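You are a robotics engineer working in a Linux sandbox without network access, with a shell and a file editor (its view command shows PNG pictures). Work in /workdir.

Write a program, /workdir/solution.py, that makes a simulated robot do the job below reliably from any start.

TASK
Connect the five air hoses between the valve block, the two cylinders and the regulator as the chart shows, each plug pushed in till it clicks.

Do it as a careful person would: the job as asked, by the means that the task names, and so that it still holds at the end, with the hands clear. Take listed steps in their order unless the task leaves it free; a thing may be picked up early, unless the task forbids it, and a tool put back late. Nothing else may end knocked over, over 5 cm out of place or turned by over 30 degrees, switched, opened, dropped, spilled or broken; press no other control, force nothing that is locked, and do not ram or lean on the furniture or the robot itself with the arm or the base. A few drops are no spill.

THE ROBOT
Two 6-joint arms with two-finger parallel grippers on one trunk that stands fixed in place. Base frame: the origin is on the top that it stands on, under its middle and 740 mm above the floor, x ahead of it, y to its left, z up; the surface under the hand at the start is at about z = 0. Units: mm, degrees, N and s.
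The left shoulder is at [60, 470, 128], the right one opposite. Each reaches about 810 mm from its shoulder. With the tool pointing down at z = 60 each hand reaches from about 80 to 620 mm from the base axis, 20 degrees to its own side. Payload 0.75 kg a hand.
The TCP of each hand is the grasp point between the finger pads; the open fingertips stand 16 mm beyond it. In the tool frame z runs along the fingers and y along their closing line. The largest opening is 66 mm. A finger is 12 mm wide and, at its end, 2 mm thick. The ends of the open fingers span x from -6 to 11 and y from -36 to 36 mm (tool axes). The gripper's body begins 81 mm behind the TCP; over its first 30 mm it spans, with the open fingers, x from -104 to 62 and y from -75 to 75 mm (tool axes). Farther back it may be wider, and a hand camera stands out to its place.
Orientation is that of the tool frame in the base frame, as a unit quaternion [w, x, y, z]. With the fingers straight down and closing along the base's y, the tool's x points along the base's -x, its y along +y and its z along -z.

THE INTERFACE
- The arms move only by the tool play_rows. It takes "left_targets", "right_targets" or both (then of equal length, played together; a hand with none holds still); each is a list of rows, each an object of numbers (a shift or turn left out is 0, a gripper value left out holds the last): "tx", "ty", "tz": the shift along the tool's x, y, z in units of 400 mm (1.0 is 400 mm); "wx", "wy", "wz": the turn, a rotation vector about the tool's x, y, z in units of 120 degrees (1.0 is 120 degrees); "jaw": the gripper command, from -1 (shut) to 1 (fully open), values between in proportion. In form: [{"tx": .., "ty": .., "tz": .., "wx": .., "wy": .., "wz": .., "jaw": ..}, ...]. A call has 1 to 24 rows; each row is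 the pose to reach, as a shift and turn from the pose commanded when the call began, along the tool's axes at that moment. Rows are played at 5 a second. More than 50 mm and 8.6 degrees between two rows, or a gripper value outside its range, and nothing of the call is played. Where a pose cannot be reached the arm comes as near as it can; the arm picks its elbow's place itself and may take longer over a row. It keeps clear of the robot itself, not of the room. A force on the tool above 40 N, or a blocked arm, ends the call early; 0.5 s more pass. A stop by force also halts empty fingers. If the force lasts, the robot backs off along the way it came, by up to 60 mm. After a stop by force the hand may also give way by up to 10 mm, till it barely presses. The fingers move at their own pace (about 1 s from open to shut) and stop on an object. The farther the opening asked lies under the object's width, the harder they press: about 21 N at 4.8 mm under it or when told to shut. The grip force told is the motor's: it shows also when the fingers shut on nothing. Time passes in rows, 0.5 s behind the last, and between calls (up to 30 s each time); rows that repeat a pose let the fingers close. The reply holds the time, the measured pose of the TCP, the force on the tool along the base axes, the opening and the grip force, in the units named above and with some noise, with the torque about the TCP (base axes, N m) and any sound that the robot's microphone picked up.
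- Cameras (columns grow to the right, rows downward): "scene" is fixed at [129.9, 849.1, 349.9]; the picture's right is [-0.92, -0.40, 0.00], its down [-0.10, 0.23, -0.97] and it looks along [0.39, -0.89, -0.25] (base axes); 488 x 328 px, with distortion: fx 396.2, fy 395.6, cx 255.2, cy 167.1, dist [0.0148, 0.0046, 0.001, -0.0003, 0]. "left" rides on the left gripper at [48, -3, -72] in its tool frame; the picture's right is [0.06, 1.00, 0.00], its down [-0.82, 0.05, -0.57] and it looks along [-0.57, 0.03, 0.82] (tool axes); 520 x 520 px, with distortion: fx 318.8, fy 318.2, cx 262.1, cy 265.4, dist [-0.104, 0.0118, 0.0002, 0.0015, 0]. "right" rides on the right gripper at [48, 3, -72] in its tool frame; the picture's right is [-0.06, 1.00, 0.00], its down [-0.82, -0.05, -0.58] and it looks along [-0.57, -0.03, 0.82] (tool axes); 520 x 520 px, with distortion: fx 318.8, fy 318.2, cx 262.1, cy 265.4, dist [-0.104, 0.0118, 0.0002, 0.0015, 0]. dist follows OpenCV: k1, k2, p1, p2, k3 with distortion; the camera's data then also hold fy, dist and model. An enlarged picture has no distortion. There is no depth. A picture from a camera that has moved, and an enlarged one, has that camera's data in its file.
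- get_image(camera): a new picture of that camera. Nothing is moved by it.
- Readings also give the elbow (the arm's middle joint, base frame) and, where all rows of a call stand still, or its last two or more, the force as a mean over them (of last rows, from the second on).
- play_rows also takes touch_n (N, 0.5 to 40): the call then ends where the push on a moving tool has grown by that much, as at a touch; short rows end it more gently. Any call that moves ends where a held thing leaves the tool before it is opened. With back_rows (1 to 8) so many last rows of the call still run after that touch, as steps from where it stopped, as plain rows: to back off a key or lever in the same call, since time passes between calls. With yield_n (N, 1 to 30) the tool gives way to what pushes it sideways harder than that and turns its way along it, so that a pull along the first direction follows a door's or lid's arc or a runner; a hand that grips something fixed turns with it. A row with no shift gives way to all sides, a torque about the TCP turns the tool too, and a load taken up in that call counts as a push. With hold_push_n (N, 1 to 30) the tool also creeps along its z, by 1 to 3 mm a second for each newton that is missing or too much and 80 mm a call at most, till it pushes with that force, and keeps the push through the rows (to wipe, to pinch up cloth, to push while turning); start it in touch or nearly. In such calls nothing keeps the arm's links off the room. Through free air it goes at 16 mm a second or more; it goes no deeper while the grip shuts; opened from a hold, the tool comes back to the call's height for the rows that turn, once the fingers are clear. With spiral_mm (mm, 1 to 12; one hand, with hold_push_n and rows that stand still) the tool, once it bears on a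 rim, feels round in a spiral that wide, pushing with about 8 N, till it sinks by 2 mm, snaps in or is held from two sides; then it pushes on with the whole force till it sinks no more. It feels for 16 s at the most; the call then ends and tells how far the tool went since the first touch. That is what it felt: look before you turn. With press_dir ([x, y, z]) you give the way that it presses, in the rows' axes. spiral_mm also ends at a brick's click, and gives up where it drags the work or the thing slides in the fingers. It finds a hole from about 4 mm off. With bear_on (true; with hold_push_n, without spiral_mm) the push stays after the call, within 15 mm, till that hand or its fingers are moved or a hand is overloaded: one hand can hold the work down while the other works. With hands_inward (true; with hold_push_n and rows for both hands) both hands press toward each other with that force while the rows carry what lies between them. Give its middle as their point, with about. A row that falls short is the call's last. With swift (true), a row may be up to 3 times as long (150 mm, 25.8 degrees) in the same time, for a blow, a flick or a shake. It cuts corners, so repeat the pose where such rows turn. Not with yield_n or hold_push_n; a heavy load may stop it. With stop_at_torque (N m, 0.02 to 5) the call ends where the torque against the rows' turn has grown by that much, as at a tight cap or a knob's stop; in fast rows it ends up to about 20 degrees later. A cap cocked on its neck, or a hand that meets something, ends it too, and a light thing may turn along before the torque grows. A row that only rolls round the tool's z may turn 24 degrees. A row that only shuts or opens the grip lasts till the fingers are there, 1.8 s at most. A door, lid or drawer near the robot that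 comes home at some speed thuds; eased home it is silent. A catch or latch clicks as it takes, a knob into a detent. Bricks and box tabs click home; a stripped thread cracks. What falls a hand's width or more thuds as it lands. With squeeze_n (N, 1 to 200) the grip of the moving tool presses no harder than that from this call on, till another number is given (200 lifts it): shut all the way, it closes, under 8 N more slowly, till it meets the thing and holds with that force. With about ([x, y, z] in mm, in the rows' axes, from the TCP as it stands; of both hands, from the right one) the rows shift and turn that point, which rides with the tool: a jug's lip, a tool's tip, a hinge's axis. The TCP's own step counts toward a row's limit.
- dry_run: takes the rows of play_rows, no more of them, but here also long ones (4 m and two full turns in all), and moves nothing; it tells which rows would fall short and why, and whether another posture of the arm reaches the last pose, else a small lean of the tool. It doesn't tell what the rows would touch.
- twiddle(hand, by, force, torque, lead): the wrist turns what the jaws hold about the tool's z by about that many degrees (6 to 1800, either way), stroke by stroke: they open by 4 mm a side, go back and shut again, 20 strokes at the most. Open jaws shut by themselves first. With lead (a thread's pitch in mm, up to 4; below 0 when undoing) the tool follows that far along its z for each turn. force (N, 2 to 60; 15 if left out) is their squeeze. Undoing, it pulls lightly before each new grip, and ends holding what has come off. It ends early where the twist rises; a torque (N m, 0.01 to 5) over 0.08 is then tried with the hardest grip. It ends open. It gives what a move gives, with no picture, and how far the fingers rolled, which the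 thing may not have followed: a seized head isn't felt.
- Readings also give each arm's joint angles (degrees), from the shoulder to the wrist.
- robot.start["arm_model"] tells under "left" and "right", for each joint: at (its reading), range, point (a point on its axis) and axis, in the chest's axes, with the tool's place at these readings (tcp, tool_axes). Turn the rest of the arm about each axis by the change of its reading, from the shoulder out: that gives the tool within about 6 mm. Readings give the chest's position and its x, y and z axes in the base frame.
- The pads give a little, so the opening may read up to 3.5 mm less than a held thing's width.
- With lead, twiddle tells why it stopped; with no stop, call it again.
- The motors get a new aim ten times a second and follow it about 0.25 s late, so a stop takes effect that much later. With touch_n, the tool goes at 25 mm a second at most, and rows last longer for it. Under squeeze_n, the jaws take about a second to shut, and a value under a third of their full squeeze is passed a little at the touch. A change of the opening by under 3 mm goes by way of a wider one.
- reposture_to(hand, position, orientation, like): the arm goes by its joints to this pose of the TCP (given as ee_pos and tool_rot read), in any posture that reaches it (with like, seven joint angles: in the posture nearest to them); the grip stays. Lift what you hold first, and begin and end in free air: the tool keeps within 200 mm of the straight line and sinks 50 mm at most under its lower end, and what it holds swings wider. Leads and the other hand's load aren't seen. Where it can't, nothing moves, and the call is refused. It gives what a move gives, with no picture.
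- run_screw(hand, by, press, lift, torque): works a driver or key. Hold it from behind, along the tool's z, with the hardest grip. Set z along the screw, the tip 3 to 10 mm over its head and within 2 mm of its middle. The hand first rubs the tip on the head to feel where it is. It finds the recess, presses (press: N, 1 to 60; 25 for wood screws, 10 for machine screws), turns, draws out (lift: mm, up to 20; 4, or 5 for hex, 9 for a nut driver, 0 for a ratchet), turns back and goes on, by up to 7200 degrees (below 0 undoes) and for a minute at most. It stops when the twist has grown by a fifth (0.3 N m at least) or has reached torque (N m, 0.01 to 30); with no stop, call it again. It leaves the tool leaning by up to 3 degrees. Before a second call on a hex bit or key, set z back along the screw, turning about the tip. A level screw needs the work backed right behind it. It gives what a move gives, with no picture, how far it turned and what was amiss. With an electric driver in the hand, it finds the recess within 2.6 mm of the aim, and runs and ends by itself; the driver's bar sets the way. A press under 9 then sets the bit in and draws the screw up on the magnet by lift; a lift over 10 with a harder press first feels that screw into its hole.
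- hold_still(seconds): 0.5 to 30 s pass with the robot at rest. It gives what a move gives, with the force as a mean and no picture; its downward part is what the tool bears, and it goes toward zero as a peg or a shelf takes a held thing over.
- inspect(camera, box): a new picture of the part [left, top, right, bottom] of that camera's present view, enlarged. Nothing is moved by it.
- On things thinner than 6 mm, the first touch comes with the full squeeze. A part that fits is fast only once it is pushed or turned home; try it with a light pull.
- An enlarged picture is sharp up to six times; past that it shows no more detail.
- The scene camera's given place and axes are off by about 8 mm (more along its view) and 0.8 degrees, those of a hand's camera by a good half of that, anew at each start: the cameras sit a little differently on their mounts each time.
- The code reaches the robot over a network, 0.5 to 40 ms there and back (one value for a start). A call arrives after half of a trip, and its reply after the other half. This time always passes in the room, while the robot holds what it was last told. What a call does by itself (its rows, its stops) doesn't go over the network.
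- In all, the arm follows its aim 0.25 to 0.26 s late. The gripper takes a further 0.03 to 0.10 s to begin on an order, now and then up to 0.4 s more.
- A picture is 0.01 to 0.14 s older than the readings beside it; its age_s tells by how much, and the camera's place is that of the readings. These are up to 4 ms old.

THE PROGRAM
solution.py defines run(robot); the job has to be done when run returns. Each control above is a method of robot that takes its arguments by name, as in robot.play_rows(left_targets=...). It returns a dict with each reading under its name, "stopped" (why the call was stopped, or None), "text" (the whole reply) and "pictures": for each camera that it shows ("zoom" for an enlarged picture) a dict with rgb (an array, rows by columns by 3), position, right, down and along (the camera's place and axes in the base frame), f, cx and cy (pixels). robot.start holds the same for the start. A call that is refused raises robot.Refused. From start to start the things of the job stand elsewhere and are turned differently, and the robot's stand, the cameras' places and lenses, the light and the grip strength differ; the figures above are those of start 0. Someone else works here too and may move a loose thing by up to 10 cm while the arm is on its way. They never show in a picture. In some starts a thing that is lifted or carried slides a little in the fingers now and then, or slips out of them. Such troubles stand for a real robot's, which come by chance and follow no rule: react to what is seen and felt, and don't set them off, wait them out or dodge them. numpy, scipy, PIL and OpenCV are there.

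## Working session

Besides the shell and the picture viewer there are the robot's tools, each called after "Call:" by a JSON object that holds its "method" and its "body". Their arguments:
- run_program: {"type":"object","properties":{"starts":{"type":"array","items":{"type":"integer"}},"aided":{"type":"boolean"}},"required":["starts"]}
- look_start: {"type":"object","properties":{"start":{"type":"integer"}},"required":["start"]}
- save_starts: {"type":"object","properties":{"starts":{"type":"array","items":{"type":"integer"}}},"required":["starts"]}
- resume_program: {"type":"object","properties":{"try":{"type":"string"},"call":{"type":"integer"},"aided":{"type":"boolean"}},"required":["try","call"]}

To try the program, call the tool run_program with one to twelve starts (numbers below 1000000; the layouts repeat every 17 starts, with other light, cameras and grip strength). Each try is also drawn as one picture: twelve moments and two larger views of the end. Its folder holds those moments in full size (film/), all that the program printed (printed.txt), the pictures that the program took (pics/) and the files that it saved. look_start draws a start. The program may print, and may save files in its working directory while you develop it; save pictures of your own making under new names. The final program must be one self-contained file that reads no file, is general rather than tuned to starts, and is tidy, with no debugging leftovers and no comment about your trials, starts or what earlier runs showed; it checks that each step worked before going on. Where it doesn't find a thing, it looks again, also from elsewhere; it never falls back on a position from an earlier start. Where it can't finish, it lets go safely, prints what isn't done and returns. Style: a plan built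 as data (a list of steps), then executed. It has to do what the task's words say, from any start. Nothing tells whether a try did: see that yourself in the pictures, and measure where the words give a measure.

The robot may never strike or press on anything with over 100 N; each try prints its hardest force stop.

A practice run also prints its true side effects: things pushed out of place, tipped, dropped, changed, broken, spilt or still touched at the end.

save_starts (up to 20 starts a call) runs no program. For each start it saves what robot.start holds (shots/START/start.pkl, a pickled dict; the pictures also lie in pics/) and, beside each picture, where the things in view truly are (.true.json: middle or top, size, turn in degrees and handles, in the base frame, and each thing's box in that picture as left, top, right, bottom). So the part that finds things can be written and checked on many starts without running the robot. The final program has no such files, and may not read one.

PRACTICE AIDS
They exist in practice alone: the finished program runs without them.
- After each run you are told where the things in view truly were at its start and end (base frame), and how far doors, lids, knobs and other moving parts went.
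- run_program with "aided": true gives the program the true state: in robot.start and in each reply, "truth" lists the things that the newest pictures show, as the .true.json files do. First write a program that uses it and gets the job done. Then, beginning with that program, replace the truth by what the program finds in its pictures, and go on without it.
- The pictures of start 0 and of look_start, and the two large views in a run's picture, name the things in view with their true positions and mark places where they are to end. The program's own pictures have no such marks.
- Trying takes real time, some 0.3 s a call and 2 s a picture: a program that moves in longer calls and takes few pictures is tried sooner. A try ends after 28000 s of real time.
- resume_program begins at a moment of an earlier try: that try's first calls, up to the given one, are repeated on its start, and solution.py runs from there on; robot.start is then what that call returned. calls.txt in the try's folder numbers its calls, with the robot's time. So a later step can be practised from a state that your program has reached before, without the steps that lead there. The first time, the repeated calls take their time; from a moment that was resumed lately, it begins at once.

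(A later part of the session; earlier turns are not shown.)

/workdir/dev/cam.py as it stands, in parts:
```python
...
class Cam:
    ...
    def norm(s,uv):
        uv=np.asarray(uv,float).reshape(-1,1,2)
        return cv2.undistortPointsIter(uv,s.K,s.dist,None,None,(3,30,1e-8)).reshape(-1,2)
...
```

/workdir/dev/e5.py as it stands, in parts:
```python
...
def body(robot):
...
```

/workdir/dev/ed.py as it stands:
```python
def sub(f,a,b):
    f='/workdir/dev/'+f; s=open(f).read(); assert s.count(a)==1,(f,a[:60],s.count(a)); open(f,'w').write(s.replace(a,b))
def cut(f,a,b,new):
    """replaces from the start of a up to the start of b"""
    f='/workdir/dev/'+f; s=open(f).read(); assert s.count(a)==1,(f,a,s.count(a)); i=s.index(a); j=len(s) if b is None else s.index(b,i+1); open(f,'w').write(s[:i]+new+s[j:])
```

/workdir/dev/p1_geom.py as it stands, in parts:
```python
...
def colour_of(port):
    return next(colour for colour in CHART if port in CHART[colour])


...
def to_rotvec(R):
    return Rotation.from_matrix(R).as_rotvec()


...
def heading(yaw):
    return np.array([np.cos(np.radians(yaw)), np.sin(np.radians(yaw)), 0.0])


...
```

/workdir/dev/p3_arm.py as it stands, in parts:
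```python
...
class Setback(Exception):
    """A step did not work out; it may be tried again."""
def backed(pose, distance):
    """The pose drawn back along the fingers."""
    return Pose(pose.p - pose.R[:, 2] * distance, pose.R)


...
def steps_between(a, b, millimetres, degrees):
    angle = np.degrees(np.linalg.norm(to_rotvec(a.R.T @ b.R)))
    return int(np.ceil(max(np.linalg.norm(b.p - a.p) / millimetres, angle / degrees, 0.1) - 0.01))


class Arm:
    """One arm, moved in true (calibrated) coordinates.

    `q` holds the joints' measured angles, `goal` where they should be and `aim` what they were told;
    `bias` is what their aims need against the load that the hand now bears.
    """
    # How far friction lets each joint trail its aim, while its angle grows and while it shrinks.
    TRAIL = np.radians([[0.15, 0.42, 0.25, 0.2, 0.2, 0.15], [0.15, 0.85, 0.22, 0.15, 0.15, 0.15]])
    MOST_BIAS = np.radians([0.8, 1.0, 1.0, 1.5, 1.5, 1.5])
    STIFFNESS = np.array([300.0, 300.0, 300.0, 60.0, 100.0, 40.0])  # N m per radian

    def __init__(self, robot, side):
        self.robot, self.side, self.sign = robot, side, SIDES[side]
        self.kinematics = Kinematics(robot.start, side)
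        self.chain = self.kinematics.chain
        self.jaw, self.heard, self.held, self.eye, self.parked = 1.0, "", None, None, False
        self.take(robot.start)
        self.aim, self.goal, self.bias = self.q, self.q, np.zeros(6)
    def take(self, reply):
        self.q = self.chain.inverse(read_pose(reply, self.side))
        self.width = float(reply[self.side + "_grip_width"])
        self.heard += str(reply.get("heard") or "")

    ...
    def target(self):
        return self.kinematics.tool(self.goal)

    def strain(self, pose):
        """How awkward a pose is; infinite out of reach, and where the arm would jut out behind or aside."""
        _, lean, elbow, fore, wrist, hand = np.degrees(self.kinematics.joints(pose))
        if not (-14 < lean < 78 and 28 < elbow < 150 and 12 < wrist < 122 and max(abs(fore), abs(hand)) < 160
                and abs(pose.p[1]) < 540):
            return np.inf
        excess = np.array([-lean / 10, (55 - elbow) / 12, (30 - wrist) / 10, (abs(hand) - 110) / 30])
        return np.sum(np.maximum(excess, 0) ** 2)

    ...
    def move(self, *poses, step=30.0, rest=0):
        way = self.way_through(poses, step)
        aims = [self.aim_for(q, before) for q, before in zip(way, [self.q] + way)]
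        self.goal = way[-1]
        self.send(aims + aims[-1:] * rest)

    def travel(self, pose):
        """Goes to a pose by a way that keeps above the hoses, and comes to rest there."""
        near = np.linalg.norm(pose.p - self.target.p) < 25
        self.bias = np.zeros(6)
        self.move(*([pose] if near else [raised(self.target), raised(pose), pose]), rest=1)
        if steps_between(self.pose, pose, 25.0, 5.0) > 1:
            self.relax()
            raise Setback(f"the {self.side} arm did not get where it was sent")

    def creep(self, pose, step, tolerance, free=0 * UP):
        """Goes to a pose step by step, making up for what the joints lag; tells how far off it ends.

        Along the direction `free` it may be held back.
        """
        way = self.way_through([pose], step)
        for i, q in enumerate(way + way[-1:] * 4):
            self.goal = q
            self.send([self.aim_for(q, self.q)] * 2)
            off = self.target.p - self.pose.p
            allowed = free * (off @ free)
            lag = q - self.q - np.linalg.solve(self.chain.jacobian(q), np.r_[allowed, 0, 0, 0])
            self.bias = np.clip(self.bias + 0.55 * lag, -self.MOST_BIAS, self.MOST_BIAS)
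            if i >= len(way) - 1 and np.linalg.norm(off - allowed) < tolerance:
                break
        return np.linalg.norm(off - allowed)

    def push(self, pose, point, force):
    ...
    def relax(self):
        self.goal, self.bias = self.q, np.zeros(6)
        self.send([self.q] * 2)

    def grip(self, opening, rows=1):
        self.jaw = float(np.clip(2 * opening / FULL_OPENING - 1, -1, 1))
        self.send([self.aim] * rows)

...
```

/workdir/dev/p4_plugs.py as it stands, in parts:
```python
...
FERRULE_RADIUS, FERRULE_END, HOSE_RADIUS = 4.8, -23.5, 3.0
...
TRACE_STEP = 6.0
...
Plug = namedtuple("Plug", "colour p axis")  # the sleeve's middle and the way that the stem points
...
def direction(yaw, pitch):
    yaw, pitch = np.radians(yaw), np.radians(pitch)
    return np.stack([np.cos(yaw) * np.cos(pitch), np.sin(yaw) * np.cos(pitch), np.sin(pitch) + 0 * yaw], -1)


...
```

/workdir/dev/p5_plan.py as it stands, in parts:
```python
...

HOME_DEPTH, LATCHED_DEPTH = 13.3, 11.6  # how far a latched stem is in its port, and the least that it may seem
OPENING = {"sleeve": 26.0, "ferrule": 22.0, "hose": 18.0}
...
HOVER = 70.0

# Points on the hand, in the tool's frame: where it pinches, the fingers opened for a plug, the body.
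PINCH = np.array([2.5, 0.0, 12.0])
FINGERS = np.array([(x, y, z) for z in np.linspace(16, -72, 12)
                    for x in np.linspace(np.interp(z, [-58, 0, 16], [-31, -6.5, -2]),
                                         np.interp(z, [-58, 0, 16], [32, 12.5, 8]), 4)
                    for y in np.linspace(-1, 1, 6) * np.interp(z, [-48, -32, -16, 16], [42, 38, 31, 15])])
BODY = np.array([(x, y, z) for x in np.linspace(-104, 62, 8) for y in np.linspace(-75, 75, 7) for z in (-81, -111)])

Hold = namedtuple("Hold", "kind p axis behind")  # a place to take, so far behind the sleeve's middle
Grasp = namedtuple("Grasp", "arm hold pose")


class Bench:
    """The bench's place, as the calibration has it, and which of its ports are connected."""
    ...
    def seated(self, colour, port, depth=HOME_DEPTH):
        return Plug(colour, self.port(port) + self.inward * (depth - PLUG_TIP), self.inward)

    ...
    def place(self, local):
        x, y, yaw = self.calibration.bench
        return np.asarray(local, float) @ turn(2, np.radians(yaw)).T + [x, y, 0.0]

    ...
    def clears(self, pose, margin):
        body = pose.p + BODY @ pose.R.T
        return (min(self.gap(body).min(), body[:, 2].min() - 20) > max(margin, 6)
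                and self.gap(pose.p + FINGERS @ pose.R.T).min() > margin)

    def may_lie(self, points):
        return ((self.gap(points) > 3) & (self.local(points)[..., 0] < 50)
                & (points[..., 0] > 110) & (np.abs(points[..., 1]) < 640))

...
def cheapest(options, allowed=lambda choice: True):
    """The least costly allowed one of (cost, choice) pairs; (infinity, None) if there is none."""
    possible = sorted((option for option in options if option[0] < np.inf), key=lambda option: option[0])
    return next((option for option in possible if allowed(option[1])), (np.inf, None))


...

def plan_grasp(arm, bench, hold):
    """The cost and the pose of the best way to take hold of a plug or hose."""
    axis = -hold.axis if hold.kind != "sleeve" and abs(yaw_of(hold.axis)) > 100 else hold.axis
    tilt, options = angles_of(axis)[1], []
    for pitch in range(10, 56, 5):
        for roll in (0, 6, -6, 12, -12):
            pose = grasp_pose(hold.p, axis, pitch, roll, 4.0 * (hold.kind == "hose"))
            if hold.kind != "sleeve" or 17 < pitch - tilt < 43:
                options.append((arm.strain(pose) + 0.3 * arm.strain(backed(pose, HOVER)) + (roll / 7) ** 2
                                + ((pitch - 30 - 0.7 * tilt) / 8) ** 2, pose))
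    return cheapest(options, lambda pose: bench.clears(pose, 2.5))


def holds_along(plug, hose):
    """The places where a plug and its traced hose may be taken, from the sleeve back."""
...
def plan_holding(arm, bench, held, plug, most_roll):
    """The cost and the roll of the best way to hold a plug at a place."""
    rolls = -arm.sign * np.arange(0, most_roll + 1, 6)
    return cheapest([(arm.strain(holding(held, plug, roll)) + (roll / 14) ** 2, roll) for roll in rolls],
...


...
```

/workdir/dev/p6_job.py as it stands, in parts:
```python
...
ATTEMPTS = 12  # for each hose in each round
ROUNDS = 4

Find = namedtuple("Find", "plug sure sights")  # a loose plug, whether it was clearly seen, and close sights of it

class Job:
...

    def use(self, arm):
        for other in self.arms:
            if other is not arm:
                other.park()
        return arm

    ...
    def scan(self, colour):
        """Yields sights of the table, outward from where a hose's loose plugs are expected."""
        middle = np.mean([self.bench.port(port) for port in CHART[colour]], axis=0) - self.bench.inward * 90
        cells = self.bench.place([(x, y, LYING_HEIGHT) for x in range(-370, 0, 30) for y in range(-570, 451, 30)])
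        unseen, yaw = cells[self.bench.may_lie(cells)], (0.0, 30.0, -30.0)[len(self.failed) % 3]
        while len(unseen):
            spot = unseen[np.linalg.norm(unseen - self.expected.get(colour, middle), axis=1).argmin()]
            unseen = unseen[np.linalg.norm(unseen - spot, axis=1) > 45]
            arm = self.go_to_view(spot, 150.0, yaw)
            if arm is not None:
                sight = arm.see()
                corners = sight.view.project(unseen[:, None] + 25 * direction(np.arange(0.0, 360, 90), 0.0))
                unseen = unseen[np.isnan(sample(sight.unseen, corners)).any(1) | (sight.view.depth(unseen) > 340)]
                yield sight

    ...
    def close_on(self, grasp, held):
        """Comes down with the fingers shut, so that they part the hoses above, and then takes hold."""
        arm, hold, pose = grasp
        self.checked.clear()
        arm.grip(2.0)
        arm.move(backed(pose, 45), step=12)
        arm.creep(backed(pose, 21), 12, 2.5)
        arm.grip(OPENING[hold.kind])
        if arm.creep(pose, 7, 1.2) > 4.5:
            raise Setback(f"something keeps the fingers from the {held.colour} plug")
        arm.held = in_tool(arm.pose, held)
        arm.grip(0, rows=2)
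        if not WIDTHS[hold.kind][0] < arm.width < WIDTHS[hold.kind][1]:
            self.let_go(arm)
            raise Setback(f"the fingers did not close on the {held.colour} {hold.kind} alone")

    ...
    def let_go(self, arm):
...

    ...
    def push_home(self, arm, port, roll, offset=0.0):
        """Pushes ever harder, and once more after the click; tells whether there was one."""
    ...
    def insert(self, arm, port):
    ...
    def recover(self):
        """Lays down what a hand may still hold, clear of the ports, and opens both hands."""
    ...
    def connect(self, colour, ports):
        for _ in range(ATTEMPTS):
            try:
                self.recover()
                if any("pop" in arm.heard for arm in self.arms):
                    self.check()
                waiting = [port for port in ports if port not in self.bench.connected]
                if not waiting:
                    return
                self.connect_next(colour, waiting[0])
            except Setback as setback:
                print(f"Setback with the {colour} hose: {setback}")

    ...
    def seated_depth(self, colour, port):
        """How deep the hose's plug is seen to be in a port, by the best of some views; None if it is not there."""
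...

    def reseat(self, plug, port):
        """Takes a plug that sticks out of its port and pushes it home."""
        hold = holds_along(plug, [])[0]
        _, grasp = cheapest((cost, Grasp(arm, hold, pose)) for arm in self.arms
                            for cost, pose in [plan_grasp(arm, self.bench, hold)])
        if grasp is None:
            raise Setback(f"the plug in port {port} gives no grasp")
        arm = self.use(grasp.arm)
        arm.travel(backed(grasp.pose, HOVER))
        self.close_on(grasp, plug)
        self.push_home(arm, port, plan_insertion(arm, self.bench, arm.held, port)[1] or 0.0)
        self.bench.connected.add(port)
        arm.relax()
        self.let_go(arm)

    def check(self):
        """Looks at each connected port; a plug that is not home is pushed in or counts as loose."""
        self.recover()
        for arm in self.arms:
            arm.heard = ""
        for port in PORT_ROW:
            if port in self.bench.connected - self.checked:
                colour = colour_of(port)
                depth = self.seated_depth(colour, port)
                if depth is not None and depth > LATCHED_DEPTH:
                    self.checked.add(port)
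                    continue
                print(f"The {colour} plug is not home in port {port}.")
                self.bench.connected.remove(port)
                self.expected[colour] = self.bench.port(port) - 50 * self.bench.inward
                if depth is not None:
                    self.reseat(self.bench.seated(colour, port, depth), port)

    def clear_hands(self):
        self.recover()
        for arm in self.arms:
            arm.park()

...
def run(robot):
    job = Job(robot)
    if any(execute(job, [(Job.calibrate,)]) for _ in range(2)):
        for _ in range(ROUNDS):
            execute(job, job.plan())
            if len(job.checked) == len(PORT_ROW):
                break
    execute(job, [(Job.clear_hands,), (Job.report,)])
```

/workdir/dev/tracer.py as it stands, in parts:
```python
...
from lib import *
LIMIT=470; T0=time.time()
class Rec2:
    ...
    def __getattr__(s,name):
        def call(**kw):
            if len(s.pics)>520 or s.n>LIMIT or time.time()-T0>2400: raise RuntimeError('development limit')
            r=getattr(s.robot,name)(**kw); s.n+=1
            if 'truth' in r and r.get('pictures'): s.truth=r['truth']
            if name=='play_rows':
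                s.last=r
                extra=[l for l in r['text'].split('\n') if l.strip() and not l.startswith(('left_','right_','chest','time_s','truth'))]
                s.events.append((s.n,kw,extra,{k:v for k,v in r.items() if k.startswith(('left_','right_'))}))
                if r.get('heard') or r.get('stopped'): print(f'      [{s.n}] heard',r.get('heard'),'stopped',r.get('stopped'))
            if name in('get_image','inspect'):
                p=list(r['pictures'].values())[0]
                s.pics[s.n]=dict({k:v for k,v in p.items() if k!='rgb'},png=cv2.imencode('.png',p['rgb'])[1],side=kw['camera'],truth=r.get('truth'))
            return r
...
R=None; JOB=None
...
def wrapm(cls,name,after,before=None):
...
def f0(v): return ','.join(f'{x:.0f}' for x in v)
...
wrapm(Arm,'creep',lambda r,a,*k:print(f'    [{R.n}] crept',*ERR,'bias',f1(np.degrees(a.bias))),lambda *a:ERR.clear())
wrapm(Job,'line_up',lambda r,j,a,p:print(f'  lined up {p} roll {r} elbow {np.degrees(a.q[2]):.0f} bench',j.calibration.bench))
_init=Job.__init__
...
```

View /workdir/v/m.png

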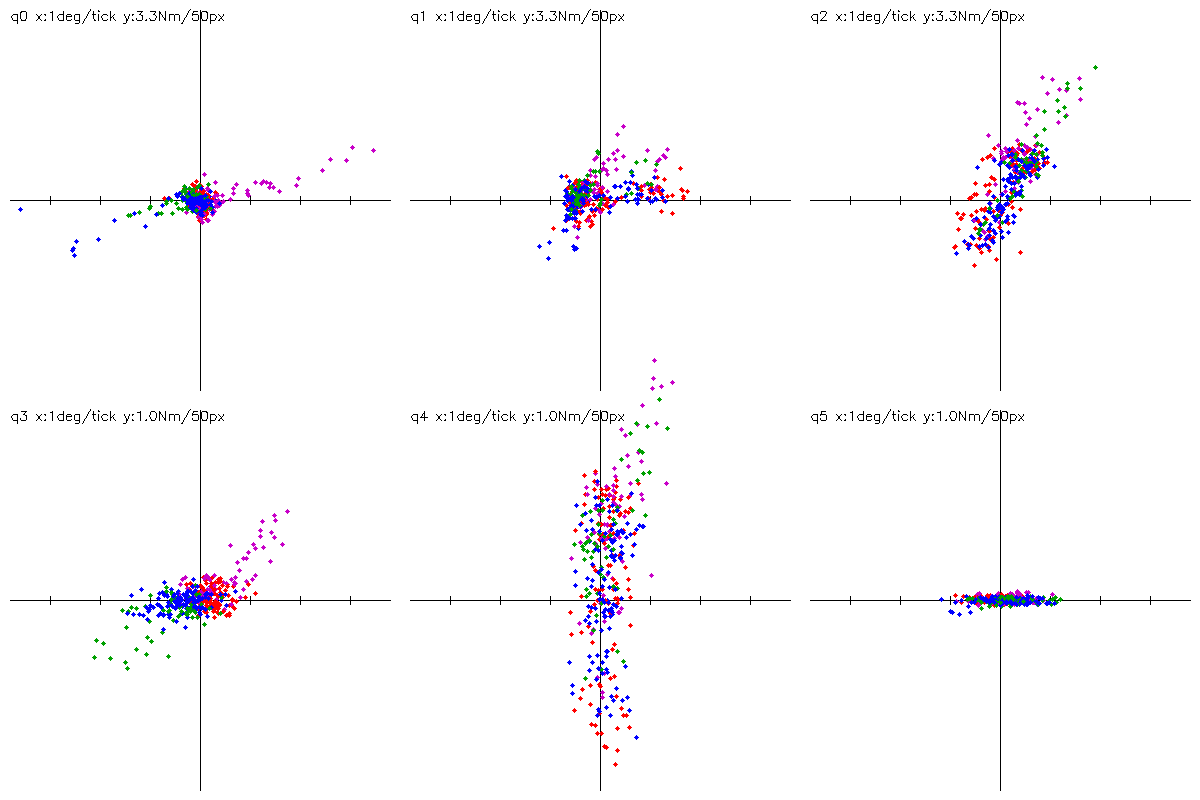

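```bash
cd /workdir/dev; mkdir -p old/v15; cp p?_*.py tracer.py old/v15/; python3 - <<'P'
from ed import *
# --- arm
sub('p3_arm.py',"MOST_BIAS = np.radians([0.8, 1.0, 1.0, 1.5, 1.5, 1.5])","MOST_BIAS = np.radians([2.2, 1.0, 1.0, 2.0, 1.5, 2.5])")
sub('p3_arm.py',"STIFFNESS = np.array([300.0, 300.0, 300.0, 60.0, 100.0, 40.0])  # N m per radian",
 "STIFFNESS = np.array([190.0, 300.0, 300.0, 60.0, 100.0, 40.0])  # N m per radian, as pushes reckon with it")
sub('p3_arm.py',"""        self.heard += str(""","""        self.time = float(reply["time_s"])
        self.heard += str(""")
sub('p3_arm.py',"and 12 < wrist < 122","and 17 < wrist < 122")
sub('p3_arm.py',"(30 - wrist) / 10","(33 - wrist) / 10")
sub('p3_arm.py',"""        if steps_between(self.pose, pose, 25.0, 5.0) > 1:
            self.relax()
""","""        if steps_between(self.pose, pose, 5.0, 2.2) > 1:  # the robot's own aim is not the one reckoned here
            self.aim = self.aim + self.q - self.goal
            self.move(pose, rest=1)
        if steps_between(self.pose, pose, 15.0, 4.0) > 1:
            self.relax()
""")
sub('p3_arm.py',"""            if i >= len(way) - 1 and np.linalg.norm(off - allowed) < tolerance:
                break
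        return np.linalg.norm(off - allowed)
""","""            miss = np.linalg.norm(off - allowed)
            if i >= len(way) - 1 and miss < tolerance or i > 1 and miss > 11:
                break
        return miss
""")
# --- plan
sub('p5_plan.py',"HOME_DEPTH, LATCHED_DEPTH = 13.3, 11.6","HOME_DEPTH, LATCHED_DEPTH = 13.3, 10.2")
cut('p5_plan.py',"# Points on the hand","BODY = np","""# Points on the hand, in the tool's frame: where it pinches, the fingers opened for a plug, the body.
PINCH = np.array([2.5, 0.0, 12.0])


def finger_span(z):
    \"\"\"The least and the greatest x, and the greatest y, of the fingers at the tool's z.\"\"\"
    return (np.interp(z, [-58, 0, 16], [-31, -6.5, -2]), np.interp(z, [-58, 0, 16], [32, 12.5, 8]),
            np.interp(z, [-48, -32, -16, 16], [42, 38, 31, 15]))


FINGERS = np.array([(x, y, z) for z in np.linspace(16, -72, 12) for x in np.linspace(*finger_span(z)[:2], 4)
                    for y in np.linspace(-1, 1, 6) * finger_span(z)[2]])
""")
sub('p5_plan.py',"""    def may_lie(self, points):""","""    def spares_hoses(self, pose, besides=None):
        \"\"\"Whether the fingers need bend no connected hose sharply where it leaves its plug.\"\"\"
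        stub = [42.0, 0, 0] + direction(np.array([-22.0, 0.0, 22.0]), 0.0)[:, None] * np.arange(6.0, 46, 6)[:, None]
        for port in self.connected - {besides}:
            x, y, z = np.moveaxis((self.place([0, PORT_ROW[port], PORT_HEIGHT] - stub) - pose.p) @ pose.R, -1, 0)
            least, most, half = finger_span(z)
            if ((z < 16) & (least < x) & (x < most) & (np.abs(y) < half)).any(1).all():
                return False
        return True

    def may_lie(self, points):""")
sub('p5_plan.py',"def plan_grasp(arm, bench, hold):","def plan_grasp(arm, bench, hold):")
sub('p5_plan.py',"lambda pose: bench.clears(pose, 2.5))","lambda pose: bench.clears(pose, 2.5) and bench.spares_hoses(pose))")
sub('p5_plan.py',"def spares_hoses(self, pose, besides=None):","def spares_hoses(self, pose):")
sub('p5_plan.py',"for port in self.connected - {besides}:","for port in self.connected:")
# --- job
sub('p6_job.py',"ROUNDS = 4\n","ROUNDS = 4\nTIME_ALLOWED = 3000.0  # seconds\n")
sub('p6_job.py',"""    def use(self, arm):""","""    def in_time(self):
        return max(arm.time for arm in self.arms) < TIME_ALLOWED

    def use(self, arm):""")
sub('p6_job.py',"        while len(unseen):","        while len(unseen) and self.in_time():")
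sub('p6_job.py',"""        arm.creep(backed(pose, 21), 12, 2.5)
        arm.grip(OPENING[hold.kind])
        if arm.creep(pose, 7, 1.2) > 4.5:
            raise""","""        free = arm.creep(backed(pose, 21), 12, 2.5) < 7
        if free:
            arm.grip(OPENING[hold.kind])
        if not free or arm.creep(pose, 7, 1.2) > 4.5:
            arm.relax()
            arm.move(backed(arm.target, HOVER), step=10)
            raise""")
sub('p6_job.py',"""                if not waiting:
                    return""","""                if not waiting or not self.in_time():
                    return""")
sub('p6_job.py',"""            if len(job.checked) == len(PORT_ROW):""","""            if len(job.checked) == len(PORT_ROW) or not job.in_time():""")
cut('p6_job.py',"    def reseat(self","    def clear_hands","""    def reseat(self, plug, port):
        \"\"\"Takes a plug that sticks out of its port and pushes it home.\"\"\"
        self.bench.connected.remove(port)
        hold = holds_along(plug, [])[0]
        _, grasp = cheapest((cost, Grasp(arm, hold, pose)) for arm in self.arms
                            for cost, pose in [plan_grasp(arm, self.bench, hold)])
        self.bench.connected.add(port)
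        if grasp is None:
            raise Setback(f"the plug in port {port} gives no grasp")
        arm = self.use(grasp.arm)
        arm.travel(backed(grasp.pose, HOVER))
        self.close_on(grasp, plug)
        self.push_home(arm, port, plan_holding(arm, self.bench, arm.held, plug, 0)[1] or 0.0)
        arm.relax()
        self.let_go(arm)

    def check(self):
        \"\"\"Looks at each connected port; a plug that is not home is pushed in or counts as loose.\"\"\"
        self.recover()
        for arm in self.arms:
            arm.heard = ""
        for port in PORT_ROW:
            if port in self.bench.connected - self.checked:
                colour = colour_of(port)
                depth = self.seated_depth(colour, port)
                if depth is not None and depth > LATCHED_DEPTH:
                    self.checked.add(port)
                    continue
                print(f"The {colour} plug is not home in port {port}.")
                if depth is None:
                    self.bench.connected.remove(port)
                    self.expected[colour] = self.bench.port(port) - 50 * self.bench.inward
                else:
                    self.reseat(self.bench.seated(colour, port, depth), port)

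""")
sub('p6_job.py',"self.push_home(arm, port, plan_holding(arm, self.bench, arm.held, plug, 0)[1] or 0.0)","self.push_home(arm, port, 0.0)")
# --- tracer
sub('tracer.py',"LIMIT=470","LIMIT=2000")
sub('tracer.py',"""                if r.get('heard') or r.get('stopped'): print(f'      [{s.n}] heard',r.get('heard'),'stopped',r.get('stopped'))""",
"""                if r.get('heard') or r.get('stopped'): print(f'      [{s.n}] heard',r.get('heard'),'stopped',r.get('stopped'))
                for l in extra:
                    if 'joints allow' not in l and not l.startswith(('heard','stopped')): print(f'+ [{s.n}]NOTE',l[:150])""")
sub('tracer.py',"wrapm(Job,'line_up'","""_mv=Arm.move
def mv(a,*p,**k):
    _mv(a,*p,**k)
    if sys._getframe(1).f_code.co_name=='travel':
        e=a.pose.p-a.target.p; d=np.degrees(np.linalg.norm(to_rotvec(a.pose.R@a.target.R.T)))
        print('+' if np.linalg.norm(e)>5 or d>2.2 else ' ',f'[{R.n}]travel{a.side[0]} {f0(e)}/{d:.1f}')
Arm.move=mv
wrapm(Job,'line_up'""")
P
grep -n "def direction" -A6 p4_plugs.py; grep -n "def find_seated_plug" -A16 p4_plugs.py
python3 - <<'P'
import sys; sys.path.insert(0,'/workdir/dev')
from lib import *
start=pickle.load(open('/workdir/shots/15/start.pkl','rb'))
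class Rb: pass
r=Rb(); r.start=start
j=Job(r); j.calibration.bench=np.array([508.9,48.2,0.5]); j.bench.connected={'F2','1','F1'}
p=Plug('red',np.array([468,216,8.]),heading(-5)); hose=p.p-np.outer(FERRULE_END+TRACE_STEP*np.arange(25),p.axis) if FERRULE_END>0 else p.p+np.outer(FERRULE_END-TRACE_STEP*np.arange(25),p.axis); hose[:,2]=4
for h in holds_along(p,hose):
    c,pose=plan_grasp(j.arms[0],j.bench,h); print(h.kind,h.behind,round(c,1),None if pose is None else pose.R[:,2])
P
```

```text
75:def direction(yaw, pitch):
76-    yaw, pitch = np.radians(yaw), np.radians(pitch)
77-    return np.stack([np.cos(yaw) * np.cos(pitch), np.sin(yaw) * np.cos(pitch), np.sin(pitch) + 0 * yaw], -1)
78-
79-
80-def angles_of(axis):
81-    return yaw_of(axis), float(np.degrees(np.arcsin(axis[2])))
348:def find_seated_plug(sight, colour, port, inward):
349-    """How deep a plug of the colour is in a port, and how sure it is there."""
350-    depths = np.arange(-2.0, 17.0)
351-    places = port + np.outer(depths - PLUG_TIP, inward)
352-    axes = np.broadcast_to(inward, places.shape)
353-    guess = Plug(colour, places[agreement(sight.likeness[colour], outline(sight.view, places, axes)).argmax()], inward)
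354-
355-    def priors(p, axis):
356-        return np.r_[np.cross(p - port, inward) / 0.5, (axis - inward) / 0.02, (p - guess.p) @ inward / 5]
357-
358-    plug, (sureness,) = confirm_plug([sight], guess, priors)
359-    return (plug.p - port) @ inward + PLUG_TIP, sureness
360-
361-
362-def paint_over(image, view, start, end, radius, value):
363-    """Sets the pixels that show a cylinder."""
364-    axis = unit(end - start)
sleeve 0.0 inf None
ferrule 21.5 inf None
hose 35.5 2.1 [ 0.64 -0.06 -0.77]
hose 47.5 0.3 [ 0.5  -0.04 -0.87]
hose 59.5 0.3 [ 0.5  -0.04 -0.87]
hose 71.5 0.3 [ 0.5  -0.04 -0.87]
hose 83.5 0.3 [ 0.5  -0.04 -0.87]
hose 95.5 0.2 [ 0.5  -0.04 -0.87]
hose 107.5 0.2 [ 0.5  -0.04 -0.87]
hose 119.5 0.2 [ 0.5  -0.04 -0.87]
hose 131.5 0.1 [ 0.5  -0.04 -0.87]
hose 143.5 0.1 [ 0.5  -0.04 -0.87]
hose 155.5 0.1 [ 0.5  -0.04 -0.87]
```

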